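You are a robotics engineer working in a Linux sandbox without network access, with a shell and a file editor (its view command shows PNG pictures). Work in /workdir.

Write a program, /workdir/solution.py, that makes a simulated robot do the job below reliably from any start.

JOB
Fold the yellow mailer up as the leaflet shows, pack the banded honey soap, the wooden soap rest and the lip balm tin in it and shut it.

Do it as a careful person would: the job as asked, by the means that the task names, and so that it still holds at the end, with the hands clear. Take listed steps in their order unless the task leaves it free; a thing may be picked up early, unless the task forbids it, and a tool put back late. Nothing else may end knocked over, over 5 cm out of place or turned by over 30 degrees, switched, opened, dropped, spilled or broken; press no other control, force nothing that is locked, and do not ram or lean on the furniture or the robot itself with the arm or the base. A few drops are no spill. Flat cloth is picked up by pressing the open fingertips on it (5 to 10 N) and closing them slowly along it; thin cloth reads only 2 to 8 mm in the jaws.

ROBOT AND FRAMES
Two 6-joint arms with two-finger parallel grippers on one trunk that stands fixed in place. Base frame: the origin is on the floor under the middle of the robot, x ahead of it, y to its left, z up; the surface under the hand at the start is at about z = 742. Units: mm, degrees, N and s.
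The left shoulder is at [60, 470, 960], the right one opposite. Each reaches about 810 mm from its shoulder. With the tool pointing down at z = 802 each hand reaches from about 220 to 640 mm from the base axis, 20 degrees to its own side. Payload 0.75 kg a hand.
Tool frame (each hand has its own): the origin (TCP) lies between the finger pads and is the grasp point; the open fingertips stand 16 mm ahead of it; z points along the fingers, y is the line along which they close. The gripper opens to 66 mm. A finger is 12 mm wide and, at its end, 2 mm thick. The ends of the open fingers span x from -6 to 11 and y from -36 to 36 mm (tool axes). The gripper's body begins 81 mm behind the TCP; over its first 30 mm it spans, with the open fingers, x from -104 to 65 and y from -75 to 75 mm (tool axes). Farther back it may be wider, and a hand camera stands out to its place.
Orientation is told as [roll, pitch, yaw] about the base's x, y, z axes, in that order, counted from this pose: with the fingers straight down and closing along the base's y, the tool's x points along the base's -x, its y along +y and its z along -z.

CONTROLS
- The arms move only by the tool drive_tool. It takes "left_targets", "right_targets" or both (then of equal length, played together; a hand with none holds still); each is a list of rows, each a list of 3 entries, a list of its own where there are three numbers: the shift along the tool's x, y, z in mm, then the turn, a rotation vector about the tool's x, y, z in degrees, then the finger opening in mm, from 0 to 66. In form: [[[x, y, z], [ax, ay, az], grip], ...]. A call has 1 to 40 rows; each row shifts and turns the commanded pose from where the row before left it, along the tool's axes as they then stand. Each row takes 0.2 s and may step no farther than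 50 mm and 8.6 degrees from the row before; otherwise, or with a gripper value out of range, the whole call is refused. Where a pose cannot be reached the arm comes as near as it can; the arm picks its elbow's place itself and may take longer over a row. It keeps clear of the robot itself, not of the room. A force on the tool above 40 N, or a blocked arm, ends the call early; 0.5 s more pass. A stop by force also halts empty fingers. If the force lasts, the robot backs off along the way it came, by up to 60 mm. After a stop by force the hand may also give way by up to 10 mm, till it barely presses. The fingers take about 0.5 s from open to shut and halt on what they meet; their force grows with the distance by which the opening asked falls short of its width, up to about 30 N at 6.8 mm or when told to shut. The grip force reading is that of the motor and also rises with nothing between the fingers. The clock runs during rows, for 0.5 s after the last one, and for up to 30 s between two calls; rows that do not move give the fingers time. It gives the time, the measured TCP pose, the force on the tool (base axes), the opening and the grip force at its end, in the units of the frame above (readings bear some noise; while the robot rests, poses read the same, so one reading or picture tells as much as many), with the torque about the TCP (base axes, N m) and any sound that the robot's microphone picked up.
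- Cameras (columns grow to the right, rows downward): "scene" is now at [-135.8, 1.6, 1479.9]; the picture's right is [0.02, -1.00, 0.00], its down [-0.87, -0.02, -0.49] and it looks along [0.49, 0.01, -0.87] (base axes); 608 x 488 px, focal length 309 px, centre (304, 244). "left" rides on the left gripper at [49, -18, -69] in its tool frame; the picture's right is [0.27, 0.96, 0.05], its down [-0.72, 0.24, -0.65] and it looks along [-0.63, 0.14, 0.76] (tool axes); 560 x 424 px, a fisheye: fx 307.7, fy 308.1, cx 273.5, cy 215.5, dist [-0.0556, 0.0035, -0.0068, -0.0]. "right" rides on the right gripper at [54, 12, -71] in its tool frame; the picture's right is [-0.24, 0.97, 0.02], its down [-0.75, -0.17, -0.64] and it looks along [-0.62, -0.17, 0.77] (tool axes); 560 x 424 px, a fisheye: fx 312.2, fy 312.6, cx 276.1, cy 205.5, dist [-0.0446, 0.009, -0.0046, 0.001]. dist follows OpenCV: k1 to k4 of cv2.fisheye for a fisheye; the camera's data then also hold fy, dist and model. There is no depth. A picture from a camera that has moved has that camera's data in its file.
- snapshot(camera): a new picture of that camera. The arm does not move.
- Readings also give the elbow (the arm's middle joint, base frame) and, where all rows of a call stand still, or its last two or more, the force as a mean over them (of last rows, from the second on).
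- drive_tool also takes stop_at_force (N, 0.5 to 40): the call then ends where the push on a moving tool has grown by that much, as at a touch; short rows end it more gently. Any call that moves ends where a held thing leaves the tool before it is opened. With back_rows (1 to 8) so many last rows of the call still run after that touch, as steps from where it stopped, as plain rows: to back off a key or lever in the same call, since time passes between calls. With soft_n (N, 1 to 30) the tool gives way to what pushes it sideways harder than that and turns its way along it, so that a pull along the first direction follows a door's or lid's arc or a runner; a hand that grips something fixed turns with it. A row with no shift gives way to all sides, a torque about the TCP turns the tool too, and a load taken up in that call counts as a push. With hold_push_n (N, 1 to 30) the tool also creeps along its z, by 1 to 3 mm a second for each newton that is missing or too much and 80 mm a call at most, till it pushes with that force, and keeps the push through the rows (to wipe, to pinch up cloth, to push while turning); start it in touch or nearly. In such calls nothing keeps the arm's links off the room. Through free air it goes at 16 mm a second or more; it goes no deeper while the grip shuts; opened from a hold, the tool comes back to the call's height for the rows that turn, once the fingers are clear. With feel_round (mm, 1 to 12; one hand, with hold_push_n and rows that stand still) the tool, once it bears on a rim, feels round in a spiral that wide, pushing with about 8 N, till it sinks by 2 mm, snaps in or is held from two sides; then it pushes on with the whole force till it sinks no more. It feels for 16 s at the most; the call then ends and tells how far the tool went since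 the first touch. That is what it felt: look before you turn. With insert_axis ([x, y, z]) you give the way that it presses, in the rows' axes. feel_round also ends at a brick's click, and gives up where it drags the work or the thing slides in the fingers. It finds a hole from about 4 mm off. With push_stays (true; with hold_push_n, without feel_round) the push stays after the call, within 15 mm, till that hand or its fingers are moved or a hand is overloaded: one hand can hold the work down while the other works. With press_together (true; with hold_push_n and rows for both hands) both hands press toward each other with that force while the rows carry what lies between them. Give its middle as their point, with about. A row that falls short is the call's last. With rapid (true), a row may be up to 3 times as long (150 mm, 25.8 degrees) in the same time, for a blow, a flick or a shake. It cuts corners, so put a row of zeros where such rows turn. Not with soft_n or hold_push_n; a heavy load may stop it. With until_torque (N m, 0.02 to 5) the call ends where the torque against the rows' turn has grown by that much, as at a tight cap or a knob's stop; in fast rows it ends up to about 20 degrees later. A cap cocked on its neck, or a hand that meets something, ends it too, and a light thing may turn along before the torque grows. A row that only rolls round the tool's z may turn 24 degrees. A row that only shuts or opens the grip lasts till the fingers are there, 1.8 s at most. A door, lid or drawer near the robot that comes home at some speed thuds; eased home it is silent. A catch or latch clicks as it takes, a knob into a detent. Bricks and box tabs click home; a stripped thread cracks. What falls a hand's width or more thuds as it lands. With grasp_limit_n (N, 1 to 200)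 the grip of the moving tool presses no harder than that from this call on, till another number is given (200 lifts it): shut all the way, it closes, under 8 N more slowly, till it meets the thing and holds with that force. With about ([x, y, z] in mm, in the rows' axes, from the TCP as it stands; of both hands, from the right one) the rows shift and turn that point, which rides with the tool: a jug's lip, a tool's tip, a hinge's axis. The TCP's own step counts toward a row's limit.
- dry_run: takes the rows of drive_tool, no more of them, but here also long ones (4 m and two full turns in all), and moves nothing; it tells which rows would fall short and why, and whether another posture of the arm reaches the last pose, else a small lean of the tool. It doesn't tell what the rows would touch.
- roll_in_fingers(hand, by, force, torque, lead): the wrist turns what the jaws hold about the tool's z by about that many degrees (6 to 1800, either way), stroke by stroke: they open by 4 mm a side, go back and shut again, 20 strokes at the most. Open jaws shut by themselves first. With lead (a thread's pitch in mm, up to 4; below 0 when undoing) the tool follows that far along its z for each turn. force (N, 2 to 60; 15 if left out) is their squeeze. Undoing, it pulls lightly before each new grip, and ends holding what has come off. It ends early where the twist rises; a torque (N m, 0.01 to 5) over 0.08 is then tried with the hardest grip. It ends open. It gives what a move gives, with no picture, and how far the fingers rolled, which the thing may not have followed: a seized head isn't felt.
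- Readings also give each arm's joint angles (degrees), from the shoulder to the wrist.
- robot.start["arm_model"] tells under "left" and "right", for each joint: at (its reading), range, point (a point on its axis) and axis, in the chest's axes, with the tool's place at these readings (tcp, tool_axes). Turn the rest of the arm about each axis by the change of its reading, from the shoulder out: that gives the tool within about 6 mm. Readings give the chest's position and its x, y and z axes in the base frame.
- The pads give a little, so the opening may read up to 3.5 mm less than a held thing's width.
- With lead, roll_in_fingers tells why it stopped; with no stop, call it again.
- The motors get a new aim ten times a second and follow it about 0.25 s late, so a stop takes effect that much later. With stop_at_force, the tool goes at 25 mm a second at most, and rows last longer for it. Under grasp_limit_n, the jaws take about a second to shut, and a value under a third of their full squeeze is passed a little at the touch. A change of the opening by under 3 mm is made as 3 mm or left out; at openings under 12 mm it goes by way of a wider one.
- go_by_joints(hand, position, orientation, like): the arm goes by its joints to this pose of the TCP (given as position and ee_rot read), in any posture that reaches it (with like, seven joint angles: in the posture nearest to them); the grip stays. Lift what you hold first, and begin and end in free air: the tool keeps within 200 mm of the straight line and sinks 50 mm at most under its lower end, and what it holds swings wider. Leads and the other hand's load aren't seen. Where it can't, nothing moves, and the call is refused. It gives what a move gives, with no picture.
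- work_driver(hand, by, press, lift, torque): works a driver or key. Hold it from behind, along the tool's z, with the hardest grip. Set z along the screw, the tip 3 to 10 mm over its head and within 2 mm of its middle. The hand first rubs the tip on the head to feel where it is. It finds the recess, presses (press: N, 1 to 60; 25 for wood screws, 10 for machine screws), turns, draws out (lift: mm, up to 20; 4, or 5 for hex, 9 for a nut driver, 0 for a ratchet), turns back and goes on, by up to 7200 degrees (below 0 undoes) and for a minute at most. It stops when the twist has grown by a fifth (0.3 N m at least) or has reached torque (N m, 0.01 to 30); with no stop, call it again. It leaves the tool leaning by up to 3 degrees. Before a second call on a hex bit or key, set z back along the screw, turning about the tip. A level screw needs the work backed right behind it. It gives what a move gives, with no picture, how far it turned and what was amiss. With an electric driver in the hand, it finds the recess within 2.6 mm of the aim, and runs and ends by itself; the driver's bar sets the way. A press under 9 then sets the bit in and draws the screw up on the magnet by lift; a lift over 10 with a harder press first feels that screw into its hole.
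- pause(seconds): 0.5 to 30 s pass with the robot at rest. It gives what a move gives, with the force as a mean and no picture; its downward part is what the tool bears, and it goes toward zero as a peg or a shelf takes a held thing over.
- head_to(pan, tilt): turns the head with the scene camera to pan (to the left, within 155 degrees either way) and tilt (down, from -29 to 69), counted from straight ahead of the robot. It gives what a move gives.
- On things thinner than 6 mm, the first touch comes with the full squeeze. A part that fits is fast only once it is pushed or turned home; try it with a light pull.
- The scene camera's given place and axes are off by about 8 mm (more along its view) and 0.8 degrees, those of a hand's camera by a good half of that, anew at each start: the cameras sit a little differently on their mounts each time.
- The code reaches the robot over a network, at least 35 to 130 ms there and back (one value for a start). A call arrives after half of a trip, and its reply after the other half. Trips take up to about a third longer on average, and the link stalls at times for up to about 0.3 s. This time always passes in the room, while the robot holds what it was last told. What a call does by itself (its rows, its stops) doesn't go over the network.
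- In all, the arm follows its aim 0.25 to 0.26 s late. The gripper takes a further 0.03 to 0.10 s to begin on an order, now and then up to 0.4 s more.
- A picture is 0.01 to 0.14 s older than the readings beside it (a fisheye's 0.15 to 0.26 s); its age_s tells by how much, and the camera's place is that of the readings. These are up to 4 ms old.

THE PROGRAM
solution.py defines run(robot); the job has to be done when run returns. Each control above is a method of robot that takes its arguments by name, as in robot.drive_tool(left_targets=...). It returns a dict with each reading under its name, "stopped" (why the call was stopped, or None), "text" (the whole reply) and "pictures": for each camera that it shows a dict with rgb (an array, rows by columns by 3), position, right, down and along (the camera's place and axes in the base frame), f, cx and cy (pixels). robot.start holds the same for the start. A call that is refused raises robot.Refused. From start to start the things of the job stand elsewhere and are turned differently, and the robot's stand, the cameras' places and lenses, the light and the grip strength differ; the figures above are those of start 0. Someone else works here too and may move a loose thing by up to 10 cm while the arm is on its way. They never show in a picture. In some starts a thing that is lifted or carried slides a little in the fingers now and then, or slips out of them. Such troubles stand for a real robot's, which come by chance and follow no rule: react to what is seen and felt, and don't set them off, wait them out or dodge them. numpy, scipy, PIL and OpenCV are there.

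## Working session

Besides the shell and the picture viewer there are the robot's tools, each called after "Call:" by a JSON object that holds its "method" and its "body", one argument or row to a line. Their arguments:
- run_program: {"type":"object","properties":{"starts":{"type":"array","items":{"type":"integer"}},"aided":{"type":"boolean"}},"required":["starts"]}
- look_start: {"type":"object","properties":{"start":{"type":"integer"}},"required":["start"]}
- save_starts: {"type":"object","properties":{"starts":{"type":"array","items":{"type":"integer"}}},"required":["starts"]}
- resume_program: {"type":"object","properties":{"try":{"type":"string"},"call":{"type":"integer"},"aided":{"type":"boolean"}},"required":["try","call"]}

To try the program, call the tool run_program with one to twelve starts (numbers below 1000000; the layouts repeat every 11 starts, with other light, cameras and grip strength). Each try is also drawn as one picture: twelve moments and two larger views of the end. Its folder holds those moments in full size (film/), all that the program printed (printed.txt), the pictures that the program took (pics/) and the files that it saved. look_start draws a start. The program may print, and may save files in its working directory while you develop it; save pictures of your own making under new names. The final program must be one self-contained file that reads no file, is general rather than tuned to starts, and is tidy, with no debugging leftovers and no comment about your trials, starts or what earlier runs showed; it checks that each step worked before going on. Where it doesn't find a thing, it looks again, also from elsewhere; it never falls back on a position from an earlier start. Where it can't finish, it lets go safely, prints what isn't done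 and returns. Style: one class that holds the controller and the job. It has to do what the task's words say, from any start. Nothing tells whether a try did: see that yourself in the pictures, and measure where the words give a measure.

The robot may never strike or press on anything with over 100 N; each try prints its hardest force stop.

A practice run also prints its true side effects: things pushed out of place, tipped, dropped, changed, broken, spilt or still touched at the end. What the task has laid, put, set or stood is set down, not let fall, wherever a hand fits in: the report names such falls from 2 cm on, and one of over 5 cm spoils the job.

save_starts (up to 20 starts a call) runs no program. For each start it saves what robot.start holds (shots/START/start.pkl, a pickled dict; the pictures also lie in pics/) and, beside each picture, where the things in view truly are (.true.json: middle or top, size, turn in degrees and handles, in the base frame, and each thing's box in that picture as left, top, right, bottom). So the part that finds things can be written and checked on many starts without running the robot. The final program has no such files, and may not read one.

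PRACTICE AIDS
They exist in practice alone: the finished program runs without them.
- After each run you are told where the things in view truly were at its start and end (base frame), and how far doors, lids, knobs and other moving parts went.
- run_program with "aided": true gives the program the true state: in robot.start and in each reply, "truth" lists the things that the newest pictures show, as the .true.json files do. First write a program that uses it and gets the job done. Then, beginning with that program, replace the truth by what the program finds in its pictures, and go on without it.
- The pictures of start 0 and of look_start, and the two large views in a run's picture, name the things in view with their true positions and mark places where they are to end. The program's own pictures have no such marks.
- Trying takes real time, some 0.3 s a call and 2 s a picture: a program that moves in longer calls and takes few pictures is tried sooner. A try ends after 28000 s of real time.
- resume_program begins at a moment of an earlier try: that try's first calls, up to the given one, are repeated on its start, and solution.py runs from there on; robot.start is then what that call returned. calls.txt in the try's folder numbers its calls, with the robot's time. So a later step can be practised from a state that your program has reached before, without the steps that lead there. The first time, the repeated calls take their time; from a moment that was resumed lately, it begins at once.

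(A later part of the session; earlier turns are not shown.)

```bash
cd /workdir && cat src/a_head.py src/b_kin.py src/c_move.py src/cc_box.py
```

```text
"""Folds a roll-end mailer from its flat blank, packs three things in it and shuts it."""
import re

import cv2
import numpy as np
from scipy.ndimage import map_coordinates
from scipy.optimize import least_squares

HANDS = ("left", "right")
SIDE = {"left": 1.0, "right": -1.0}
OTHER = {"left": "right", "right": "left"}
TOOL_DOWN = np.diag([-1.0, 1.0, -1.0])
UP = np.array([0.0, 0.0, 1.0])

# The arm, in mm: shoulder, upper arm, forearm, wrist to TCP, and the fingertips in the tool frame.
SHOULDER = np.array([60.0, 470.0, 960.0])
UPPER_ARM = np.array([59.55, 0.0, 300.0])
FOREARM = 300.0
HAND = 199.7
TIP = np.array([2.5, 0.0, 16.0])
JOINT_LOW = np.array([-175.0, -104.0, 2.0, -175.0, -105.0, -175.0])
JOINT_HIGH = np.array([175.0, 71.0, 178.0, 175.0, 126.0, 175.0])

JOINT_SLACK = np.array([0.08, 0.78, 0.42, 0.3, 0.3, 0.25])  # degrees that friction holds each joint back
JOINT_SPRING = np.array([1.1, 4.0, 3.7, 1.3, 1.8, 0.2])  # N m per degree

CARD = 3.0
CREASES = ("front wall", "back wall", "lid", "tuck flap") + tuple(
    f"{side} {part}" for side in HANDS
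    for part in ("front ear", "back ear", "outer wall", "wall top", "inner wall", "lid wing"))


def cos(degrees):
    return np.cos(np.radians(degrees))


def sin(degrees):
    return np.sin(np.radians(degrees))


def turn(axis, degrees):
    """Rotation matrix about the x (0), y (1) or z (2) axis."""
    c, s = cos(degrees), sin(degrees)
    i, j = (axis + 1) % 3, (axis + 2) % 3
    m = np.eye(3)
    m[i, i], m[i, j], m[j, i], m[j, j] = c, -s, s, c
    return m


def from_rotvec(degrees):
    return cv2.Rodrigues(np.radians(np.asarray(degrees, float)))[0]


def to_rotvec(matrix):
    axis = np.array([matrix[2, 1] - matrix[1, 2], matrix[0, 2] - matrix[2, 0], matrix[1, 0] - matrix[0, 1]]) / 2
    sine, cosine = np.linalg.norm(axis), (np.trace(matrix) - 1) / 2
    if cosine < -0.99:
        return np.degrees(cv2.Rodrigues(np.ascontiguousarray(matrix))[0].ravel())
    return np.degrees(axis * (np.arctan2(sine, cosine) / sine if sine > 1e-12 else 1.0))


def unit(v):
    v = np.asarray(v, float)
    return v / (np.linalg.norm(v, axis=-1, keepdims=True) + 1e-12)


class Unfinished(Exception):
    """A step of the job could not be done."""


class Hindered(Unfinished):
    """A move was cut short; the step may be tried again."""


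class MailerJob:
    """The controller of the two arms and the job that they do."""

    def __init__(self, robot):
        self.robot = robot
        self.reading = robot.start
        self.zero = {h: np.zeros(6) for h in HANDS}
        self.mount = {c: np.zeros(6) for c in HANDS + ("scene",)}
        self.command = {h: self.read_joints(h) for h in HANDS}
        self.aim = {h: self.read_joints(h) for h in HANDS}
        self.sag = {h: np.array([0.0, -0.6, 0.2, 0.0, 0.0, 0.0]) for h in HANDS}
        self.drag = {h: np.zeros(6) for h in HANDS}
        self.push = {h: np.zeros(3) for h in HANDS}
        self.grip = {h: 66.0 for h in HANDS}
        self.origin = np.array([350.0, 0.0, 742.0])
        self.yaw = 0.0
        self.size = np.array([200.0, 108.0, 57.0])
        self.folds = dict.fromkeys(CREASES, 0.0)
        self.touches = []
        self.clicks = 0

    # ------------------------------------------------------------------ kinematics

    @staticmethod
    def forward(hand, q):
        """TCP position and tool axes at these joint angles."""
        upper = turn(2, q[0]) @ turn(1, q[1])
        fore = upper @ turn(1, q[2])
        axes = fore @ turn(2, q[3]) @ turn(1, q[4]) @ turn(2, q[5])
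        return SHOULDER * [1, SIDE[hand], 1] + upper @ UPPER_ARM + fore[:, 2] * FOREARM + axes[:, 2] * HAND, axes

    @staticmethod
    def inverse(hand, position, axes, near):
        """Joint angles of a TCP pose, elbow up and the wrist nearest to the posture given."""
        w = position - axes[:, 2] * HAND - SHOULDER * [1, SIDE[hand], 1]
        upper, span = np.linalg.norm(UPPER_ARM), np.linalg.norm(w)
        crank = np.arctan2(UPPER_ARM[0], UPPER_ARM[2])
        bend = np.arccos(np.clip((span ** 2 - upper ** 2 - FOREARM ** 2) / (2 * upper * FOREARM), -1, 1))
        lean = np.arctan2(np.hypot(w[0], w[1]), w[2]) - np.arctan2(FOREARM * np.sin(bend), upper + FOREARM * np.cos(bend))
        arm = np.degrees([np.arctan2(w[1], w[0]), lean - crank, bend + crank])
        m = (turn(2, arm[0]) @ turn(1, arm[1] + arm[2])).T @ axes
        wrist = np.degrees([np.arctan2(m[1, 2], m[0, 2]), np.arccos(np.clip(m[2, 2], -1, 1)), np.arctan2(m[2, 1], -m[2, 0])])
        flipped = (wrist * [1, -1, 1] + [360, 180, 360]) % 360 - 180
        return np.r_[arm, min((wrist, flipped), key=lambda c: np.abs(c - near[3:]).sum())]

    def read_pose(self, hand):
        roll, pitch, yaw = self.reading[hand + "_ee_rot"]
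        return np.array(self.reading[hand + "_position"]), turn(2, yaw) @ turn(1, pitch) @ turn(0, roll) @ TOOL_DOWN

    def read_joints(self, hand):
        """The motors' joint angles, with the same sense of turning for both arms."""
        told = np.delete(self.reading[hand + "_joint angles"], 2) * np.where([1, 0, 0, 1, 0, 1], -SIDE[hand], 1)
        return self.inverse(hand, *self.read_pose(hand), told)

    def tip(self, hand):
        """Where the middle of the fingertips truly is, and the true tool axes."""
        position, axes = self.forward(hand, self.read_joints(hand) + self.zero[hand])
        return position + axes @ TIP, axes

    def lowest(self, hand, q):
        """True height of the lowest corner of the shut fingertips at these motor angles."""
        position, axes = self.forward(hand, q + self.zero[hand])
        return (position + axes @ TIP)[2] - np.abs(axes[2, :2]) @ [5.0, 1.5]

    def jacobian(self, hand, q):
        """Motion of the fingertips in mm per radian of each joint."""
        def tips(angles):
            position, axes = self.forward(hand, angles)
            return position + axes @ TIP
        return np.degrees([(tips(q + step) - tips(q)) / 0.01 for step in 0.01 * np.eye(6)]).T

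    def joints_for(self, hand, tip, axes, near=None):
        """Motor angles that truly bring the fingertips to this pose."""
        near = np.array([0, 0, 0, 0, 60.0, 0]) if near is None else near
        return self.inverse(hand, tip - axes @ TIP, axes, near) - self.zero[hand]

    def aimed(self, hand):
        position, axes = self.forward(hand, self.aim[hand] + self.zero[hand])
        return position + axes @ TIP, axes

    def stretch(self, hand, tip, axes):
        """Distance from the shoulder to the wrist at this pose."""
        return np.linalg.norm(tip - axes @ TIP - axes[:, 2] * HAND - SHOULDER * [1, SIDE[hand], 1])

    # ------------------------------------------------------------------ motion

    def send(self, plans, **options):
        """Plays motor angles and openings, row by row."""
        plans = {hand: self.short_rows(hand, plan) for hand, plan in plans.items()}
        first, count = 0, max(len(plan) for plan in plans.values())
        while first < count:
            targets = {}
            for hand, plan in plans.items():
                position, axes = self.forward(hand, self.command[hand])
                rows = []
                for k in range(first, min(first + 40, count)):
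                    self.command[hand], self.grip[hand] = plan[min(k, len(plan) - 1)]
                    to, to_axes = self.forward(hand, self.command[hand])
                    rows.append([(axes.T @ (to - position)).tolist(), to_rotvec(axes.T @ to_axes).tolist(), float(self.grip[hand])])
                    position, axes = to, to_axes
                targets[hand + "_targets"] = rows
            self.reading = self.robot.drive_tool(**targets, **options)
            self.clicks += self.reading["text"].count("click")
            first += 40
            if self.reading["stopped"] or "out of reach" in self.reading["text"]:
                self.command.update({hand: self.read_joints(hand) for hand in plans})
                harmless = re.search(r"row (\d+).*held thing left", self.reading["text"])
                if not harmless:
                    for hand in plans:
                        self.aim[hand], self.push[hand] = self.command[hand], np.zeros(3)
                    raise Hindered("a hand was stopped on its way")
                first += int(harmless.group(1)) - 41
                return self.send({hand: plan[min(first, len(plan) - 1):] for hand, plan in plans.items()}, **options)

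    def short_rows(self, hand, plan):
        """The plan, with rows put in where one would step too far."""
        rows, last = [], self.command[hand]
        for q, grip in plan:
            (position, axes), (to, to_axes) = self.forward(hand, last), self.forward(hand, q)
            parts = int(max(np.linalg.norm(to - position) / 44, np.linalg.norm(to_rotvec(axes.T @ to_axes)) / 7)) + 1
            rows += [(last + (q - last) * (k + 1) / parts, grip) for k in range(parts)]
            last = q
        return rows

    def within_reach(self, hand, tip, axes):
        """These tool axes, with the wrist leant toward the arm as far as the arm's length calls for."""
        away = unit(tip - SHOULDER * [1, SIDE[hand], 1] - 250 * UP)
        while axes[:, 2] @ away < 0.99 and (self.stretch(hand, tip, axes) > 588 or self.joints_for(hand, tip, axes)[1] > 66):
            axes = from_rotvec(0.4 * unit(np.cross(axes[:, 2], away))) @ axes
        return axes

    def motor_aim(self, hand):
        """What to ask of the motors so that the soft joints come to the aim and push as wanted."""
        q = self.aim[hand] + self.sag[hand] + JOINT_SLACK * self.drag[hand]
        if self.push[hand].any():
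            q = q + self.jacobian(hand, self.aim[hand]).T @ self.push[hand] / 1000 / JOINT_SPRING
        return np.clip(q, JOINT_LOW, JOINT_HIGH)

    def plan(self, hand, stations, step):
        """Rows through the stations: dicts with any of tip, axes, grip, push, step and wait."""
        rows, grip = [], self.grip[hand]
        for station in stations:
            start, (tip, axes), push = self.aim[hand], self.aimed(hand), self.push[hand]
            to = station.get("tip", tip)
            to_axes = self.within_reach(hand, to, station.get("axes", axes))
            to_push = np.asarray(station.get("push", np.zeros(3) if "tip" in station else push), float)
            grip = station.get("grip", grip)
            swing = to_rotvec(axes.T @ to_axes)
            end = self.joints_for(hand, to, to_axes, start * [1, 1, 1, 0, 0, 0.5] + [0, 0, 0, 0, 60, 0])
            wide = np.linalg.norm(swing) > 40 or np.abs(end - start)[3:].max() > 60
            turning = np.abs(end - start)[3:].sum() * 0.7 + np.abs(end - start)[:3].max() * 0.5 if wide else 0
            turning = max(turning, np.linalg.norm(swing))
            count = int(max(1, np.ceil(np.linalg.norm(to - tip) / station.get("step", step)), np.ceil(turning / 6)))
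            for share in np.arange(1, count + 1) / count:
                if wide:
                    near = start + share * (end - start)
                    now = self.forward(hand, near + self.zero[hand])[1]
                else:
                    near, now = self.aim[hand], axes @ from_rotvec(share * swing)
                point = tip + share * (to - tip)
                q = self.joints_for(hand, point, self.within_reach(hand, point, now), near)
                self.drag[hand] = np.clip(self.drag[hand] + (q - self.aim[hand]) / 0.12, -1, 1)
                self.aim[hand], self.push[hand] = q, push + share * (to_push - push)
                rows.append((self.motor_aim(hand), grip))
            rows += [rows[-1]] * station.get("wait", 0)
        return rows

    def move_both(self, stations, step=30.0, free=False, **options):
        """Takes each hand through its stations. After a move in free air the joints' sag is learnt."""
        self.send({hand: self.plan(hand, path, step) for hand, path in stations.items()}, **options)
        if free:
            for hand in stations:
                self.sag[hand] = self.sag[hand] + 0.6 * np.clip(self.aim[hand] - self.read_joints(hand), -0.8, 0.8)

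    def move(self, hand, *stations, step=30.0, free=False, **options):
        self.move_both({hand: stations}, step, free, **options)

    def dwell(self, seconds):
        self.reading = self.robot.pause(seconds=seconds)

    def miss(self, hand):
        return self.tip(hand)[0] - self.aimed(hand)[0]

    def settle(self, hand, within=1.5):
        """Corrects the hand in free air until it is where it was sent."""
        for _ in range(3):
            if np.linalg.norm(self.miss(hand)) < within:
                break
            error = self.aim[hand] - self.read_joints(hand)
            self.drag[hand] = np.where(np.abs(error) > 0.07, np.sign(error), self.drag[hand] * 0.5)
            self.send({hand: [(self.motor_aim(hand), self.grip[hand])]})
            self.sag[hand] = self.sag[hand] + 0.6 * np.clip(self.aim[hand] - self.read_joints(hand), -0.8, 0.8)

    @staticmethod
    def attitude(hand, ahead, inward, spin, back=0.0):
        """Tool axes: turned by spin about the vertical, the tips swung ahead and inward, then all tilted back.

        The angles are those of the left hand; the right hand gets their mirror image."""
        side = SIDE[hand]
        return turn(1, back) @ from_rotvec([-inward * side, -ahead, 0]) @ turn(2, spin * side) @ TOOL_DOWN

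    def in_room(self, point):
        """From the mailer's frame (to its back, to its left, up; from the table under its middle) to the base frame."""
        return self.origin + np.asarray(point, float) @ turn(2, self.yaw).T

    def in_mailer(self, point):
        return (point - self.origin) @ turn(2, self.yaw)

    def at(self, hand, point, attitude, jaw=0.0, push=(0, 0, 0), **more):
        """A station in the mailer's frame, mirrored for the right hand.

        jaw picks the point between the fingertips that is meant, in mm along their line of closing."""
        mirror = np.array([1, SIDE[hand], 1])
        axes = turn(2, self.yaw) @ self.attitude(hand, *attitude)
        point = self.in_room(mirror * point)
        axes = self.within_reach(hand, point - axes[:, 1] * jaw * SIDE[hand], axes)
        tip = point - axes[:, 1] * jaw * SIDE[hand]
        return dict(tip=tip, axes=axes, push=turn(2, self.yaw) @ (mirror * push), **more)

    def parked(self, hand):
        return dict(tip=np.array([290.0, 370.0 * SIDE[hand], 1030.0]), axes=self.attitude(hand, 0, 0, -45))

    def aside(self, *hands):
        """Lifts hands over the work and takes them to their own sides."""
        self.move_both({h: [dict(tip=self.aimed(h)[0] + 30 * UP),
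                            dict(tip=np.array([320.0, 300 * SIDE[h] + 0.8 * self.origin[1], self.origin[2] + 150]), axes=self.attitude(h, 0, 0, -60))]
                        for h in hands}, step=40, free=True)

    # ------------------------------------------------------------------ the mailer's shape

    @staticmethod
    def cut(size):
        """The measures of the blank that follow from the mailer's length, width and height."""
        length, width, height = size
        return dict(a=width / 2, b=length / 2, h=height, ear=0.44 * width + 2, lid=width - 4, lid_b=length / 2 - 12.4,
                    wing=0.86 * height, tuck=0.9 * height, tuck_b=length / 2 - 16, top=7.0, inner=height - 2.7)

    def pattern(self):
        """Each panel of the flat blank: its parent, a point of its crease, the way out from there, its corners."""
        c = self.cut(self.size)
        a, b, h, ear, lid, lid_b, wing, tuck_b = (c[k] for k in ("a", "b", "h", "ear", "lid", "lid_b", "wing", "tuck_b"))
        wall, top = a + h, b + h + c["top"]
        end = wall + lid + c["tuck"]

        def whole(half, mirror):
            return np.vstack([half, np.array(half[::-1]) * mirror])
        panels = {
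            "base": (None, (0, 0), (1, 0), whole([(-a, b), (a, b)], (1, -1))),
            "front wall": ("base", (-a, 0), (-1, 0), whole([(-wall, b - 3), (-a, b - 3)], (1, -1))),
            "back wall": ("base", (a, 0), (1, 0), whole([(a, b - 3), (wall, b - 3)], (1, -1))),
            "lid": ("back wall", (wall, 0), (1, 0), whole([(wall, lid_b), (wall + lid, lid_b)], (1, -1))),
            "tuck flap": ("lid", (wall + lid, 0), (1, 0), whole(
                [(wall + lid, tuck_b), (end - 20, tuck_b), (end - 6, tuck_b - 6), (end, tuck_b - 20)], (1, -1)))}
        back_ear = np.array([(a + 2.5, 0), (a + 2.5, ear - 4), (a + 6, ear), (a + 0.68 * h, ear),
                             (wall - 3.5, ear / 2), (wall - 1.7, 0)]) + (0, b - 3)
        sided = {
            "front ear": ("front wall", b - 3, back_ear * (-1, 1)),
            "back ear": ("back wall", b - 3, back_ear),
            "outer wall": ("base", b, whole([(a + 1.4, b), (a + 1.4, b + h)], (-1, 1))),
            "wall top": ("{} outer wall", b + h, whole([(a - 2.5, b + h), (a - 2.5, top)], (-1, 1))),
            "inner wall": ("{} wall top", top, whole([(a - 2.5, top), (a - 5.3, top + c["inner"])], (-1, 1))),
            "lid wing": ("lid", lid_b, np.array([(2, 0), (7, 0.36 * wing), (0.17 * lid, 0.6 * wing), (0.45 * lid, wing),
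                                                 (0.79 * lid, wing), (lid - 6.4, 0)]) + (wall, lid_b))}
        for side, sign in SIDE.items():
            for part, (parent, crease, corners) in sided.items():
                panels[f"{side} {part}"] = parent.format(side), (0, sign * crease), (0, sign), corners * (1, sign)
        return panels

    def panels(self, folds=None):
        """The corners of each panel's middle plane and its inward normal, in the mailer's frame, as it is folded."""
        folds = {**self.folds, **(folds or {})}
        frames, shape = {None: (np.eye(3), UP * CARD / 2)}, {}
        for name, (parent, point, out, corners) in self.pattern().items():
            axes, shift = frames[parent]
            swing = turn(1, -out[0] * folds.get(name, 0)) if out[0] else turn(0, out[1] * folds[name])
            point = np.array([*point, 0.0])
            frames[name] = axes, shift = axes @ swing, shift + axes @ (point - swing @ point)
            shape[name] = corners @ axes[:, :2].T + shift, axes[:, 2]
        return shape
```

```bash
cd /workdir && cat src/d_see.py src/f_fold.py
```

```text
    # ------------------------------------------------------------------ cameras

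    def look(self, camera):
        """A new picture, with the arms' angles and with how yellow each pixel is."""
        return self.prepare(camera, self.robot.snapshot(camera=camera)["pictures"][camera])

    def prepare(self, camera, picture):
        view = dict(picture, camera=camera, joints={h: self.read_joints(h) for h in HANDS},
                    opening={h: self.reading[h + "_grip_width"] for h in HANDS})
        left, _, right = np.linalg.svd(np.stack([view["right"], view["down"], view["along"]], 1))
        place, axes = np.array(view["position"], float), left @ right
        if camera != "scene":
            position, tool = self.read_pose(camera)
            place, axes = tool.T @ (place - position), tool.T @ axes
        rgb = view["rgb"].astype(np.float32)
        soft = cv2.GaussianBlur(rgb, (0, 0), 1.0)
        view["seat"] = place, axes
        view["yellow"] = rgb[..., 0] - rgb[..., 2]
        view["card"] = ((soft[..., 0] - soft[..., 2]) > 0.22 * (soft[..., 0] + soft[..., 2] + 20)) & (
            soft[..., 1] - soft[..., 2] > 0.45 * (soft[..., 0] - soft[..., 2]))
        level = np.median(soft[view["card"]][:, 1]) if view["card"].any() else 140.0
        view["mat"] = (soft[..., 1] > soft[..., 0] + 3) & (soft[..., 1] > 0.38 * level) & ~view["card"]
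        return view

    def camera_pose(self, view):
        camera = view["camera"]
        place = view["seat"][0] + self.mount[camera][:3]
        axes = from_rotvec(self.mount[camera][3:]) @ view["seat"][1]
        if camera == "scene":
            return place, axes
        position, tool = self.forward(camera, view["joints"][camera] + self.zero[camera])
        return position + tool @ place, tool @ axes

    def project(self, view, points, pose=None):
        place, axes = pose or self.camera_pose(view)
        p = (points - place) @ axes
        if "dist" in view:
            radius = np.hypot(p[..., 0], p[..., 1]) + 1e-9
            angle = np.minimum(np.arctan2(radius, p[..., 2]), 1.4)
            scale = angle * np.polyval(np.r_[view["dist"][::-1], 1], angle ** 2) / radius
        else:
            scale = 1 / np.maximum(p[..., 2], 1)
        return np.stack([view["cx"] + view["f"] * scale * p[..., 0],
                         view["cy"] + view.get("fy", view["f"]) * scale * p[..., 1]], -1)

    def rays(self, view, pixels):
        pixels = np.asarray(pixels, float)
        x, y = (pixels[..., 0] - view["cx"]) / view["f"], (pixels[..., 1] - view["cy"]) / view.get("fy", view["f"])
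        depth = np.ones_like(x)
        if "dist" in view:
            angle = radius = np.hypot(x, y) + 1e-9
            for _ in range(10):
                angle = radius / np.polyval(np.r_[view["dist"][::-1], 1], angle ** 2)
            depth = radius / np.tan(angle)
        return unit(np.stack([x, y, depth], -1)) @ self.camera_pose(view)[1].T

    def on_level(self, view, pixels, height):
        place, rays = self.camera_pose(view)[0], self.rays(view, pixels)
        return place + rays * ((height - place[2]) / np.minimum(rays[..., 2:], -1e-3))

    @staticmethod
    def sample(image, pixels, outside=0.0):
        return map_coordinates(np.asarray(image, np.float32), [pixels[..., 1], pixels[..., 0]], order=1, cval=outside)

    # ------------------------------------------------------------------ the flat blank

    def rim(self, size):
        """Points along the straight stretches of the flat blank's outline, and their outward normals."""
        c = self.cut(size)
        a, b, h = c["a"], c["b"], c["h"]
        wall, ear, wing = a + h, b - 3 + c["ear"], c["lid_b"] + c["wing"]
        lid, inner = wall + c["lid"], b + h + c["top"] + c["inner"]
        tuck = lid + c["tuck"]
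        stretches = [
            (-wall, 14, -wall, b - 8, 12), (1.7 - wall, b - 3, 3.3 - wall, ear - 29, 3),
            (4.3 - wall, ear - 26, 17 - wall, ear - 2, 3), (20 - wall, ear, -a - 9, ear, 5),
            (2.6 - a, b + h + 4, 5.2 - a, inner - 3, 8), (-0.3 * a, inner, 0.3 * a, inner, 6),
            (a - 5.2, inner - 3, a - 2.6, b + h + 4, 8), (a + 9, ear, wall - 20, ear, 5),
            (wall - 17, ear - 2, wall - 4.3, ear - 26, 3), (wall + 0.92 * a, wing, lid - 27, wing, 5),
            (lid - 23, wing - 2, lid - 6.4, b - 10, 7), (lid + 3, c["tuck_b"], tuck - 24, c["tuck_b"], 4),
            (tuck, c["tuck_b"] - 24, tuck, 0, 10)]
        points, normals = [], []
        for u0, v0, u1, v1, count in stretches:
            share = (np.arange(count)[:, None] + 0.5) / count
            points.append([u0, v0, CARD] + share * [u1 - u0, v1 - v0, 0])
            normals.append(np.tile(unit([v0 - v1, u1 - u0, 0]), (count, 1)))
        points, normals = np.vstack(points), np.vstack(normals)
        return np.vstack([points, points * [1, -1, 1]]), np.vstack([normals, normals * [1, -1, 1]])

    def match_rim(self, view, reach, pose=None):
        """Seeks the step from card to mat across each point of the outline, up to reach pixels away."""
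        points, normals = self.rim(self.size)
        pixels = self.project(view, self.in_room(points), pose)
        along = unit(self.project(view, self.in_room(points + np.cross(normals, UP)), pose) - pixels)
        out = np.stack([-along[:, 1], along[:, 0]], 1)
        out *= np.sign(((self.project(view, self.in_room(points + normals), pose) - pixels) * out).sum(1))[:, None]
        offsets = np.arange(-reach - 6, reach + 6.01, 0.5)
        line = pixels[:, None] + offsets[None, :, None] * out[:, None]
        yellow = self.sample(view["yellow"], line)
        drop = (yellow[:, 10:-14] - yellow[:, 14:-10]) * (
            (self.sample(view["mat"], line)[:, 24:] > 0.5) & (self.sample(view["card"], line)[:, 5:-19] > 0.5))
        best, index = drop.argmax(1), np.arange(len(points))
        found = (drop[index, best] > 15) & (best > 0) & (best < drop.shape[1] - 1)
        flank = yellow[index[:, None], best[:, None] + np.arange(6, 19)]
        shift = (((flank - flank[:, -1:]) / np.maximum(flank[:, :1] - flank[:, -1:], 1)).sum(1) - 6.5) / 2
        return found, pixels + out * (offsets[best + 12] + np.clip(shift, -2, 2))[:, None], out

    def rim_errors(self, view, match, points, pose=None):
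        found, pixels, out = match
        return ((self.project(view, points[found], pose) - pixels[found]) * out[found]).sum(1)

    def find_blank(self, view):
        """Finds the flat blank in the scene picture. Gives the share of its outline that was seen."""
        x, y = np.meshgrid(np.arange(-100, 1000, 4.0), np.arange(-700, 700, 4.0), indexing="ij")
        pixels = self.project(view, np.stack([x, y, np.full_like(x, self.origin[2])], -1))
        card = self.sample(view["card"], pixels) - self.sample(view["mat"], pixels)
        points, normals = self.rim(self.size)
        best = -np.inf
        for yaw in range(-180, 180, 4):
            pattern = np.zeros((161, 161), np.float32)
            for depth in (-30, -20, -10, 10, 20):
                cells = np.round((points + depth * normals) @ turn(2, yaw).T / 4).astype(int) + 80
                np.add.at(pattern, (cells[:, 0], cells[:, 1]), -np.sign(depth))
            _, score, _, (column, row) = cv2.minMaxLoc(cv2.matchTemplate(card, pattern, cv2.TM_CCORR))
            if score > best:
                best, self.yaw = score, float(yaw)
                self.origin = np.array([x[row + 80, 0], y[0, column + 80], self.origin[2]])
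        usual = self.size.copy()
        for reach in (10, 6, 4, 2):
            match = self.match_rim(view, reach)

            def errors(p):
                self.origin, self.yaw, self.size = np.r_[p[:2], self.origin[2]], p[2], p[3:]
                return np.r_[self.rim_errors(view, match, self.in_room(self.rim(self.size)[0])), (p[3:] - usual) / 20]
            errors(least_squares(errors, np.r_[self.origin[:2], self.yaw, self.size], loss="soft_l1", f_scale=reach / 6).x)
        return match[0].mean()

    def align_camera(self, view):
        """The pose of a hand's camera from the blank's outline alone, or None."""
        place, axes = self.camera_pose(view)
        points, normals = self.rim(self.size)
        inside = self.in_room(np.vstack([points - 4 * normals, points - 12 * normals]))
        outside = self.in_room(np.vstack([points + 4 * normals, points + 12 * normals]))
        card, mat = (np.pad(view[k], 100) for k in ("card", "mat"))
        shifts = np.stack(np.meshgrid(np.arange(-60, 61, 4), np.arange(-60, 61, 4)), -1).reshape(-1, 1, 2)
        guesses = []
        for roll in range(-8, 9, 2):
            pose = place, axes @ turn(2, roll)
            hits = True
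            for image, where in ((card, inside), (mat, outside)):
                cells = np.clip(np.round(self.project(view, where, pose)).astype(int) + shifts + 100, 0,
                                np.array(card.shape[::-1]) - 1)
                hits = hits & image[cells[..., 1], cells[..., 0]]
            score = hits.sum(1)
            dx, dy = np.degrees(shifts[score.argmax(), 0] / view["f"])
            guesses.append((score.max(), to_rotvec(turn(2, roll) @ from_rotvec([dy, -dx, 0]))))
        results, rim = [], self.in_room(points)

        def posed(p):
            return place + p[:3], axes @ from_rotvec(p[3:])
        for _, swing in sorted(guesses, key=lambda g: -g[0])[:3]:
            p = np.r_[np.zeros(3), swing]
            for reach in (20, 12, 6, 3):
                match = self.match_rim(view, reach, posed(p))
                p = least_squares(lambda p: np.r_[self.rim_errors(view, match, rim, posed(p)), p[:3] / 20, p[3:] / 8],
                                  p, loss="cauchy", f_scale=reach / 5, max_nfev=12).x
            results.append(((np.abs(self.rim_errors(view, match, rim, posed(p))) < 1).sum(), posed(p)))
        agreed, pose = max(results, key=lambda r: r[0])
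        return pose if agreed >= 35 else None

    def adjust(self, views, matches):
        """Fits the blank, the joints' zeros and the cameras' seats to all pictures of the outline."""
        cameras = HANDS + ("scene",)
        spread = np.r_[[1.0, 0.6, 0.6, 3, 3, 3] * 2, [5, 5, 5, 0.4, 0.4, 0.4] * 2, [8, 8, 10, 0.8, 0.8, 0.8]]

        def errors(p):
            self.origin, self.yaw, self.size = p[:3], p[3], p[4:7]
            self.zero = dict(zip(HANDS, p[7:19].reshape(2, 6)))
            self.mount = dict(zip(cameras, p[19:].reshape(3, 6)))
            rim = self.in_room(self.rim(self.size)[0])
            seen = np.concatenate([self.rim_errors(v, m, rim) for v, m in zip(views, matches)])
            felt = [self.lowest(hand, q) - self.origin[2] - CARD for hand, q in self.touches]
            return np.r_[np.sign(seen) * np.sqrt(2 * np.sqrt(1 + seen ** 2) - 2), 6 * np.array(felt), 1.5 * p[7:] / spread]
        start = np.concatenate([self.origin, [self.yaw], self.size] + [self.zero[h] for h in HANDS]
                               + [self.mount[c] for c in cameras])
        return np.median(np.abs(errors(least_squares(errors, start, x_scale="jac", max_nfev=30).x)))

    def overview(self):
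        """Finds the flat blank with the head's camera, the hands out of the way."""
        self.move_both({h: [dict(tip=np.r_[self.aimed(h)[0][:2], 1030.0]), self.parked(h)] for h in HANDS}, step=40, free=True)
        for pan, tilt in ((3, 55), (25, 55), (-20, 55), (3, 40)):
            self.robot.head_to(pan=pan, tilt=tilt)
            self.reading = self.robot.pause(seconds=0.5)
            scene = self.look("scene")
            if self.find_blank(scene) > 0.5:
                return scene
        raise Unfinished("the flat mailer was not found")

    def survey(self):
        """Measures the blank and, from pictures of it, how far each arm and camera is from its readings."""
        views = [self.overview()]
        matches = [self.match_rim(views[0], 2)]
        stands = [((-20, 110, 200), (-10, -10, -90)), ((30, 190, 90), (0, 35, -90)), ((90, 70, 110), (5, 5, -170)),
                  ((-60, 90, 110), (25, 0, -40)), ((-50, 80, 130), (-15, 25, 0)), ((0, 20, 140), (0, 15, 75))]
        for hand in HANDS:
            for offset, attitude in stands:
                tip, axes = self.origin + np.array(offset) * [1, SIDE[hand], 1], self.attitude(hand, *attitude)
                tip[0] = max(tip[0], 290)
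                while self.stretch(hand, tip, axes) > 580:
                    tip[1] += 5 * SIDE[hand]
                self.move(hand, dict(tip=tip, axes=axes, wait=2), step=40, free=True)
                view = self.look(hand)
                pose = self.align_camera(view)
                if pose:
                    views.append(view)
                    matches.append(self.match_rim(view, 2, pose))
            self.move(hand, self.parked(hand), step=40, free=True)
        self.adjust(views, matches)
        misfit = self.adjust(views, [self.match_rim(v, 4) for v in views])
        return views, misfit


    # ------------------------------------------------------------------ holding and shifting the mailer

    def feel_card(self, *hands):
        """Lowers shut fingers till they rest on the flat card, and notes where they touch."""
        for _ in range(12):
            free = [h for h in hands if self.miss(h)[2] < 4]
            if not free:
                self.touches += [(h, self.read_joints(h)) for h in hands]
                return
            self.move_both({h: [dict(tip=self.aimed(h)[0] - 5 * UP)] for h in free})
        raise Unfinished("the table was not felt")

    def place_blank(self, place, attitude=(0, 0, 0), out=0.5):
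        """Drags the blank by its flat side walls till it lies at this place, square to the robot."""
        c = self.cut(self.size)
        u, v = 15.0, c["b"] + out * c["h"]
        self.move_both({h: [dict(tip=self.in_room((u, v * SIDE[h], z)), axes=self.attitude(h, *attitude), grip=0, step=step)
                            for z, step in ((100, 40), (12 if self.touches else 28, 15))] for h in HANDS}, free=True)
        if self.touches:
            spots = {h: np.array([u, v * SIDE[h], CARD]) for h in HANDS}
        else:
            self.feel_card(*HANDS)
            spots = {h: self.in_mailer(self.tip(h)[0]) for h in HANDS}
        paths = {h: [dict(tip=self.in_room(spots[h]), push=-7 * UP, step=4, wait=2)] for h in HANDS}
        start, start_yaw = self.origin, self.yaw
        count = int(max(np.linalg.norm(place - start[:2]) + 2.3 * abs(start_yaw), 30) / 6)
        for share in np.arange(1, count + 1) / count:
            self.origin, self.yaw = start + share * np.r_[place - start[:2], 0], start_yaw * (1 - share)
            for hand, path in paths.items():
                tip = self.in_room(spots[hand])
                path.append(dict(tip=tip, axes=self.attitude(hand, *attitude), push=3.5 * unit(tip - path[-1]["tip"]) - 7 * UP))
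        self.move_both(paths)
        self.let_go(*HANDS)

    def hold(self, hand, u, v, attitude, force, via=(0, 0, 100)):
        """Presses the card on the table with the fingertips."""
        self.move(hand, self.at(hand, np.add((u, v, 0), via), attitude, grip=0, step=40),
                  self.at(hand, (u + via[0], v, 16), attitude, step=15), self.at(hand, (u, v, 14), attitude, step=8), free=True)
        self.move(hand, self.at(hand, (u, v, CARD + 1), attitude, step=4), dict(push=-force * UP, wait=1))

    def let_go(self, *hands, rise=80.0):
        """Takes the push away and lifts the hands."""
        self.move_both({h: [dict(tip=self.tip(h)[0], wait=1), dict(tip=self.tip(h)[0] + 8 * UP, step=4),
                            dict(tip=self.tip(h)[0] + rise * UP, step=20)] for h in hands})

    def lift_edge(self, hand, edge, out, force, radius, angle):
        """Lifts an edge of the flat blank with the pad of one finger pressed against it, so far that it stays off the table."""
        edge, out = np.array([*edge, 0.0]), np.array([*out, 0.0])

        def at(away, up, **more):
            return self.at(hand, edge + away * out + up * UP, *(((6, 0, -90), -33) if out[0] else ((0, 4, 0), 33)), **more)
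        self.move(hand, at(8, 80, grip=66, step=40), at(8, 12, step=15), free=True)
        self.move(hand, at(8, -1, step=4), *[at(-2, -1, push=-share * force * out, step=3) for share in (0.4, 0.7, 1)])
        self.move(hand, at(-2, 3, push=-force * out, step=2),
                  *[at(radius * (cos(t) - 1) - 2, radius * sin(t), push=200 / radius * cos(t) * UP - force * cos(t) * out)
                    for t in np.linspace(0, angle, 5)[1:]], step=6)
        self.move(hand, at(12, radius * sin(angle) + 5, step=8))

    # ------------------------------------------------------------------ front and back wall

    def on_wall(self, sense, angle, radius, v):
        """A point on the outer face of the front (sense -1) or back wall (1), folded by this angle."""
        return np.array([sense * (self.size[1] / 2 + radius * cos(angle) + CARD / 2 * sin(angle)), v,
                         radius * sin(angle) + CARD / 2 * (1 - cos(angle))])

    def raise_back(self):
        """Folds the back wall's crease right over: the base is turned over onto the lid, then the whole is set upright."""
        c = self.cut(self.size)
        a, b, h = c["a"], c["b"], c["h"]
        radius = 2 * a + h
        self.hold("right", a + 0.65 * h, b - 25, (-15, 30, 0), 15)
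        self.locate()
        self.lift_edge("left", (-a - h, -25), (-1, 0), 5, radius, 25)

        def against(t, force, off=0.0):
            ahead, inward, v, down, grip = (np.interp(t, (30, 90), ends) for ends in ((12, 2), (4, 38), (-25, 50), (14, 28), (66, 20)))
            return self.at("left", (a - radius * cos(t) + 3 - off, v, radius * sin(t) - down), (ahead, inward, -90), -grip / 2,
                           grip=grip, push=(force, 0, 0))

        def pinched(tilt, wall, shift, force, v=50, inward=38, **more):
            point = (a + shift - 2 * a * cos(tilt) - (h - 30) * cos(wall), v, 2 * a * sin(tilt) + (h - 30) * sin(wall) + 2)
            return self.at("left", point, (0, inward, -90, wall - 90), push=-force * UP, **more)
        self.move("left", against(7, 0, 16), against(4.5, 0, 16), step=12)
        self.move("left", *[against(t, 4) for t in (4.5, 4.5, 10, 20, 30)], *[against(t, 2) for t in range(40, 91, 10)], step=8)
        self.move("left", pinched(92, 92, 0, 0, grip=8, wait=1), dict(grip=0, wait=2), dict(push=-4 * UP))
        self.move("right", dict(push=0 * UP, wait=1), self.at("right", (a + h, b, 30), (-5, 35, 0), step=10),
                  self.at("right", (a + h, b + 130, 150), (-5, 20, -20)))
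        self.move("left", pinched(100, 95, 5, 3), pinched(114, 100, 8, 2), pinched(130, 108, -5, 2), pinched(143, 120, -20, 4), step=8)
        self.dwell(9)
        self.move("left", pinched(115, 105, -15, 0), pinched(90, 85, -15, 0), pinched(72, 70, -15, 0), dict(grip=18, wait=1),
                  pinched(72, 70, -15, 0, 25, 0), dict(grip=0, wait=3), step=10)
        self.move("left", pinched(80, 52, -30, 0, 25, 0), pinched(55, 52, 0, 0, 25, 0), step=8)
        self.move("left", pinched(35, 60, 0, 2, 25, 0), pinched(15, 80, 0, 3, 25, 0), step=8)
        self.move("left", pinched(0, 95, 0, 3, 25, 0), pinched(0, 115, 0, 4, 25, 0), step=8)
        self.move("left", pinched(0, 75, 0, 0, 25, 0), dict(grip=40, wait=1))
        self.let_go("left")

    def raise_front(self):
        c = self.cut(self.size)
        a, b, h = c["a"], c["b"], c["h"]
        self.hold("right", h - a + 8, b - 22, (-3, 38, 25), 12)
        self.locate()

        def against(t, force):
            grip, radius, ahead, inward = (np.interp(t, (30, 80), ends) for ends in ((66, 24), (h - 3, h - 10), (12, 20), (0, 15)))
            v = np.interp(t, (60, 120), (54 - b, 68 - b))
            return self.at("left", self.on_wall(-1, t, radius, v) - max(12 * cos(t), 0) * UP, (ahead, inward, -90), -grip / 2, grip=grip,
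                           push=force * np.array([sin(max(t, 70)), 0, cos(max(t, 70))]))
        self.move("left", *[self.at("left", (-a - h - 3, 54 - b, z), (12, 0, -90), -33, grip=66) for z in (100, 25)], free=True)
        self.move("left", *[against(t, 3) for t in range(40, 111, 10)], step=5)
        self.move("left", against(125, 4), against(140, 5), against(160, 13), step=5)
        self.dwell(9)
        self.move("left", *[against(t, 0) for t in (125, 100, 90)], self.at("left", self.on_wall(-1, 65, h, 68 - b), (20, 15, -90), -12), step=8)
        self.let_go(*HANDS)
```

```bash
cd /workdir && cat src/g_ears.py src/h_sides.py src/i_pack.py src/j_lid.py; for i in 1 2 3 4 5 6 7; do echo "--- e$i"; cat e$i.py; done
```

```text
    # ------------------------------------------------------------------ ears

    def round_ear(self, sense, height, radius, angle):
        """A point on a circle about the crease of a front (sense -1) or back ear (1), this far up its wall."""
        wall = self.folds["back wall" if sense > 0 else "front wall"]
        along, inward = np.array([sense * cos(wall), 0, sin(wall)]), np.array([-sense * sin(wall), 0, cos(wall)])
        corner = np.array([sense * self.size[1] / 2, self.size[0] / 2 - 3 + radius * cos(angle), CARD / 2])
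        return corner + height * along + radius * sin(angle) * inward

    def on_front_wall(self, hand, angle, out=0.0, **more):
        """A station with the jaws round the front wall when it stands at this angle."""
        radius = self.size[2] - 26 + out
        point = (-self.size[1] / 2 - radius * cos(angle), self.size[0] / 2 - 50, radius * sin(angle) + CARD / 2)
        return self.at(hand, point, (0, 12, 90, max(angle, 70) - 90), **more)

    def hold_front_wall(self, hand, angle):
        """Holds the mailer on the table by its front wall, with that wall at this angle."""
        now = self.folds["front wall"]
        self.move(hand, self.on_front_wall(hand, now, 80, grip=44), self.on_front_wall(hand, now, step=15), free=True)
        self.move(hand, dict(grip=0, wait=2), self.on_front_wall(hand, angle, push=-6 * UP, wait=1), step=4)

    def unhand(self, *hands):
        """Opens the jaws round a wall and lifts them off it."""
        self.move_both({h: [dict(push=0 * UP), dict(grip=40, wait=2), dict(tip=self.aimed(h)[0] + 75 * UP, step=15)] for h in hands})

    def fold_front_ear(self, hand):
        """One finger walks the ear round to the inside of the wall, then the jaws pinch it flat."""
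        wall = self.round_ear(-1, 25, 28, 180)
        start = self.round_ear(-1, 25, 33, min(self.folds[hand + " front ear"], 45)) - (32, 0, 0)

        def finger(point, **more):
            grip = np.clip(point[0] - wall[0] + 28, 15, 66)
            return self.at(hand, point, (0, 8, 90), -grip / 2, grip=grip, **more)
        self.move(hand, finger(start + 70 * UP), finger(start, step=15), free=True)
        self.move(hand, *[finger(self.round_ear(-1, 25, 33, t)) for t in range(-10, 151, 20)], step=8)
        self.move(hand, self.at(hand, wall + (3, 0, 0), (0, 8, 90), grip=20), dict(grip=0, wait=3), step=5)
        self.move(hand, finger(wall + (12, 0, 0)), *[finger(self.round_ear(-1, 30, 33, t)) for t in (130, 100, 70, 50)],
                  finger(self.round_ear(-1, 30, 33, 50) + 70 * UP, step=20), step=12)

    def fold_back_ear(self, hand):
        """The shut fingers walk the ear round and press it on the foot of the wall."""
        def finger(t, force=0.0, **more):
            height, *attitude = (np.interp(t, (30, 90, 140), ends) for ends in ((16, 14, 12), (-8, 9, 13), (52, 34, 8), (-90, -135, -165)))
            return self.at(hand, self.round_ear(1, height, 36, t), attitude, grip=0, push=(force, 0, 0), **more)
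        start = self.round_ear(1, 20, 40, 0) + (22, 0, 0)
        self.move(hand, *[self.at(hand, start + off, (-12, 52, -90), grip=0) for off in ((0, 45, 70), (0, 30, 12))], free=True)
        self.move(hand, self.at(hand, start, (-12, 52, -90)), *[finger(t) for t in range(10, 91, 20)], step=8)
        self.move(hand, *[finger(t) for t in range(110, 151, 20)], finger(164, 2.5, wait=2), step=8)
        self.move(hand, *[finger(t) for t in (140, 110, 80, 60)], self.at(hand, self.round_ear(1, 14, 60, 45) + 70 * UP, (0, 35, -90)), step=12)

    # ------------------------------------------------------------------ side walls

    def raise_side(self, hand):
        """Raises an outer side wall. The other hand tips the mailer up by its front wall to let the fingers under the edge."""
        c = self.cut(self.size)
        b, radius, holder = c["b"], c["h"] + c["top"] + c["inner"], OTHER[hand]

        def finger(v, z, force=0.0):
            u, inward, spin = (np.interp(z, (0, 100), ends) for ends in ((-15, -10), (36, 24), (0, 30)))
            return self.at(hand, (u, v, z), (0, inward, spin), grip=0, push=(0, -force, 0))
        self.hold_front_wall(holder, 80)
        self.locate()
        self.move(hand, finger(b + radius + 12, 100), finger(b + radius + 12, 20), free=True)
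        self.move_both({holder: [dict(tip=self.aimed(holder)[0] + 28 * UP)], hand: [finger(b + radius + 10, 4)]}, step=6)
        self.move(hand, finger(b + radius - 6, 4, 1.5), step=4)
        self.move_both({holder: [self.on_front_wall(holder, 88, step=4), dict(push=-7 * UP)], hand: [finger(b + radius - 8, 12, 1.5)]}, step=2)
        self.move(hand, *[finger(b + radius * cos(t) - 3, radius * sin(t) - 18, max(2 - t / 30, 0)) for t in (20, 30, 45, 60, 75)],
                  finger(b - 8, radius - 30), step=8)
        self.move(holder, self.on_front_wall(holder, 95, push=-5 * UP, wait=2), step=3)
        self.move(hand, finger(b + 40, radius - 30), finger(b + 110, radius - 35), finger(b + 130, radius + 20), step=12)
        self.unhand(holder)

    def astride(self, hand, grip, height, **more):
        """A station with the outer finger on the outside of the upright side wall."""
        return self.at(hand, (-6, self.size[0] / 2 + 2, height), (10, grip / 12 - 1, -180), -grip / 2, grip=grip, **more)

    def roll_side(self, hand):
        """Rolls the inner half of a raised side wall over the ears. Ends with the double wall in the jaws."""
        c = self.cut(self.size)
        b, h, radius = c["b"], c["h"], c["inner"] - 14

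        def finger(outer, inner, out=0.0):
            point = (-6, b + h * cos(outer) + radius * cos(inner) + 3 * sin(inner) + out, h * sin(outer) + radius * sin(inner) + 3 - 2 * cos(inner))
            return self.at(hand, point, (10, 5, -180), 33, grip=66)
        start = finger(40, 60, 20)
        self.move(hand, dict(start, tip=start["tip"] + 50 * UP), start, free=True)
        self.move(hand, *[finger(*angles) for angles in ((45, 70), (62, 100), (72, 130), (80, 160))], step=8)
        self.move(hand, finger(85, 180), finger(87, 197), step=5)
        self.move(hand, self.astride(hand, 44, h - 28), self.astride(hand, 36, 13), step=4)

    def lock_side(self, hand):
        """Squeezes the double wall shut at its foot, then eases the grip and strokes down till the tabs click into their slots."""
        wanted = self.clicks + 2
        self.move(hand, *[self.astride(hand, grip, 14, wait=2) for grip in (24, 16, 10)], step=4)
        for _ in range(6):
            self.move(hand, self.astride(hand, 10, 20, step=4), dict(grip=6.5, wait=4), dict(push=-15 * UP, wait=5),
                      dict(grip=9.7, wait=6))
            if self.clicks >= wanted:
                return self.move(hand, self.astride(hand, 10, 16, step=4), dict(grip=5, wait=2), dict(push=-5 * UP))
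        raise Unfinished(f"the {hand} side wall's tabs did not click home")

    def press_wall_top(self, hand):
        """Presses the inner edge of a side wall's top, so that the tabs go right home."""
        def top(above, **more):
            return self.at(hand, (-12, self.size[0] / 2 - 7, self.size[2] + CARD + above), (14, -5, -100), **more)
        self.move(hand, top(40), top(12, grip=0, step=10, wait=2), free=True)
        self.move(hand, top(0, step=4), dict(push=-10 * UP, wait=5))
        self.let_go(hand, rise=40)

    def draw_back_wall(self, hand):
        """Takes a back ear and turns it down onto the base, which sets the back wall upright."""
        a = self.size[1] / 2

        def on(t, **more):
            point = (a - 30 * sin(t) + 28 * cos(t), self.size[0] / 2 - 3, 30 * cos(t) + 28 * sin(t) + CARD / 2)
            return self.at(hand, point, (t - 66, 0, -180), **more)
        now = self.folds["back wall"]
        above = on(now, grip=44)
        self.move(hand, dict(above, tip=above["tip"] + 70 * UP), on(now, step=15), free=True)
        self.move(hand, dict(grip=0, wait=2), on(91, push=-5 * UP, wait=1), step=3)

    # ------------------------------------------------------------------ packing

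    def pick(self, hand, thing):
        """Takes a thing from the table, across its width. Tells whether it is in the jaws."""
        spin = -150.0 if thing["round"] else (thing["yaw"] * SIDE[hand] + 185) % 180 - 185
        axes = self.attitude(hand, 0, 0, spin) @ turn(1, 10)
        point = np.r_[thing["place"], self.origin[2] + 5]
        self.move(hand, dict(tip=point + 90 * UP, axes=axes, grip=66), dict(tip=point + 30 * UP, step=15), free=True)
        self.settle(hand, 1.2)
        self.move(hand, dict(tip=point, step=6), dict(grip=0, wait=4))
        self.move(hand, dict(tip=point + 25 * UP, step=8))
        return abs(self.reading[hand + "_grip_width"] - thing["size"][1]) < 9

    def put_in(self, hand, thing, level):
        """Lets a thing down along the back wall, on this hand's side of the mailer, till it lies at this level."""
        c = self.cut(self.size)
        length, width = thing["size"][0], self.reading[hand + "_grip_width"] + 1
        u, v = min(c["a"] - length / 2 - 1, 3), min(c["b"] - width / 2 - 32, 40)

        def over(u, v, z, **more):
            return self.at(hand, (u, v, z), (14, 0, -180), **more)
        self.move(hand, over(-55, 270, 36), over(-30, c["b"] + 75, 40), over(-25, c["b"] + 50, c["h"] + 28), over(u - 14, v, c["h"] + 28), step=20)
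        self.move(hand, over(u, v, c["h"] + 20), over(u, v, level + 22), step=6)
        self.move(hand, over(u, v, level + 5, push=-3 * UP, wait=2), step=3)
        self.move(hand, dict(push=0 * UP), dict(grip=min(width + 6, 66), wait=3), over(u - 8, v, level + 40, step=5), over(-25, v, c["h"] + 25, step=12),
                  over(-50, v + 90, c["h"] + 45))

    # ------------------------------------------------------------------ lid

    def hold_lid(self, hand):
        """Takes the upright lid from above, over the tuck flap, and presses the mailer on the table with it."""
        c = self.cut(self.size)

        def above(height, v=5, u=0, **more):
            return self.at(hand, (c["a"] + u, v, c["h"] + c["lid"] + height), (0, 16, 90), **more)
        self.move(hand, above(c["tuck"] + 25, 190, -60, grip=66), above(c["tuck"] + 22, 20), free=True)
        self.move(hand, above(-8, step=12), free=True)
        self.move(hand, dict(grip=0, wait=3), dict(push=-7 * UP))

    def fold_wing(self, hand):
        """One finger walks a wing round to the inside of the upright lid, then the jaws pinch it flat."""
        c = self.cut(self.size)

        def round_wing(radius, t, off=(0, 0, 0), **more):
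            point = (c["a"] - radius * sin(t), c["lid_b"] + radius * cos(t), c["h"] + 0.56 * c["lid"])
            return self.at(hand, np.add(point, off), (0, 62, -90), **more)

        def finger(t, off=(0, 0, 0), force=0.0):
            radius = c["wing"] - np.interp(t, (90, 140), (15, 20))
            grip = np.clip(radius * sin(t) + 26, 15, 66)
            return round_wing(radius, t, off, jaw=-grip / 2, grip=grip, push=(-force * cos(t), -force * sin(t), 0))
        self.move(hand, finger(0, (0, 30, 85)), finger(0, (25, 35, 30)), dict(finger(0, (25, 0, 0)), step=15), free=True)
        self.move(hand, *[finger(t, force=np.interp(t, (-10, 30), (0, 2.5))) for t in range(-10, 151, 20)], step=4)
        self.move(hand, round_wing(28, 175, grip=20), dict(grip=0, wait=3), step=5)
        self.dwell(6)
        self.move(hand, *[finger(t) for t in (160, 130, 100, 70)], finger(70, (0, 60, 25)), step=10)

    def hold_side(self, hand, force=13):
        """Presses the mailer on the table with both fingertips on the top of a side wall."""
        def top(above, out=0.0, **more):
            return self.at(hand, (32 - self.size[1] / 2, self.size[0] / 2 - 7 + out, self.size[2] + 5 + above), (0, 24, 90), **more)
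        self.move(hand, top(60, 70, grip=46), top(12, step=12), top(10), free=True)
        self.settle(hand)
        self.move(hand, top(0, step=3), dict(push=-force * UP, wait=1))

    def on_tuck(self, lid, tuck, radius, v, off=0.0):
        """A point this far along the tuck flap and off its outer face, with the lid and the flap at these angles."""
        c = self.cut(self.size)
        return np.array([c["a"] - c["lid"] * sin(lid) - radius * sin(lid + tuck) + off * cos(lid + tuck), v,
                         c["h"] + CARD / 2 + c["lid"] * cos(lid) + radius * cos(lid + tuck) + off * sin(lid + tuck)])

    def bend_tuck(self, hand):
        """Takes the tuck flap and bends it square, and no farther, as its spring is to hold the lid shut."""
        def pinched(t, radius=18, **more):
            lid = -t / 9
            return self.at(hand, self.on_tuck(lid, t, radius, 10 + radius / 2), (0, 22, -90, -lid - t), **more)
        self.move(hand, pinched(0, 80, grip=60), free=True)
        self.move(hand, pinched(0, step=12), free=True)
        self.move(hand, dict(grip=0, wait=3), *[pinched(t, push=-3 * UP) for t in range(0, 97, 12)])
        self.dwell(5)
        self.move(hand, pinched(75), pinched(58), dict(grip=40, wait=2), pinched(58, 80, step=12))

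    def shut_lid(self, hand):
        """Brings the lid down with its front edge in the open jaws, so that the tuck flap goes in behind the front wall."""
        radius = self.cut(self.size)["tuck"] - 24

        def finger(lid, tuck, force=0.0, off=1.5, grip=66):
            way = lid + tuck
            return self.at(hand, self.on_tuck(lid, tuck, radius, -20, off), (np.interp(lid, (0, 55), (0, 18)), 16, 90), grip / 2, grip=grip,
                           push=force * np.array([-cos(way), 0, -sin(way)]))
        lid, tuck = self.folds["lid"], self.folds["tuck flap"]
        self.move(hand, finger(lid, tuck, off=45), dict(finger(lid, tuck, off=10), step=10), free=True)
        self.settle(hand)
        for angles in ((lid + 3, tuck + 8, 1), (10, 80, 2.5), (25, 95, 4), (40, 108, 5), (50, 114, 5.5)):
            self.move(hand, finger(*angles), step=4)
        for lid in (58, 64, 70):
            self.move(hand, finger(lid, 114, 5.5, grip=48), step=3)
--- e1

def experiment(J):
    J.overview()
    T=J.robot.T;c=J.cut(J.size);half=c['b']+2*c['h']+8
    Y=max(0,T['lip balm tin']['centre'][1]+25+half+35)
    print(J.origin,J.yaw,J.size,Y)
    J.place_blank(np.array([380.,Y]))
    print('true',J.true_pose())
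    J.mark('placed')
    print('misfit',J.survey()[1],J.origin,J.yaw,J.size,T['yellow mailer'],J.zero,[J.lowest(h,q)-J.origin[2]-3 for h,q in J.touches])
    J.true_frame();J.mark('survey')
--- e2

def end(J,n): J.aside(*HANDS);J.look('scene');J.locate();J.tr('end',[]);J.mark(n)
def experiment(J):
    J.raise_back();end(J,'back')
    J.raise_front();end(J,'front')
--- e3

def experiment(J):
    for h in ('right','left'):
        J.hold(OTHER[h],J.size[1]/2-27,42,(0,12,90),14,via=(-25,0,100));J.locate()
        J.fold_back_ear(h);J.let_go(OTHER[h]);J.locate()
        J.hold_front_wall(OTHER[h],75);J.locate();J.fold_front_ear(h)
        J.unhand(OTHER[h]);J.aside(*HANDS);J.look('scene');J.locate();J.tr('end');J.mark(h)
--- e4

def experiment(J):
    h,o='left','right'
    J.raise_side(o);J.locate()
    J.raise_side(h);J.locate();J.mark('raised')
    J.draw_back_wall(o);J.locate();J.look('scene');J.mark('drawn')
    J.roll_side(h);print(J.lock_side(h));J.mark('left')
    J.unhand(o);J.locate();J.roll_side(o);print(J.lock_side(o))
    J.unhand(*HANDS);J.locate();J.mark('right')
    J.press_wall_tops();J.aside(*HANDS);J.look('scene');J.locate();J.tr('end');J.mark('sides')
--- e5

def experiment(J):
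    h,o='left','right'
    J.locate()
    J.roll_side(h);J.lock_side(h);J.mark('left')
    J.unhand(o);J.locate();J.roll_side(o);J.lock_side(o)
    J.unhand(*HANDS);J.aside(o);J.locate();J.mark('right')
    for h in HANDS: J.press_wall_top(h);J.aside(h)
    J.look('scene');J.locate();J.tr('end');J.mark('sides')
--- e6

def experiment(J):
    J.look('scene');J.locate()
    for h,n,level in (('left','banded honey soap',3),('right','wooden soap rest',3),('right','lip balm tin',20)):
        t=true_thing(J,n);print(J.pick(h,t));J.put_in(h,t,level);J.aside(h);J.look('scene');J.locate();thing_tr(J)
    J.mark('packed')
--- e7

def experiment(J):
    for h in HANDS:
        J.look('scene');J.locate()
        J.hold_lid(OTHER[h]);J.locate();J.fold_wing(h);J.mark('pinch'+h);J.free_wing(h);J.unhand(OTHER[h]);J.aside(*HANDS)
    J.look('scene');J.locate();J.tr('end');J.mark('wings')
```

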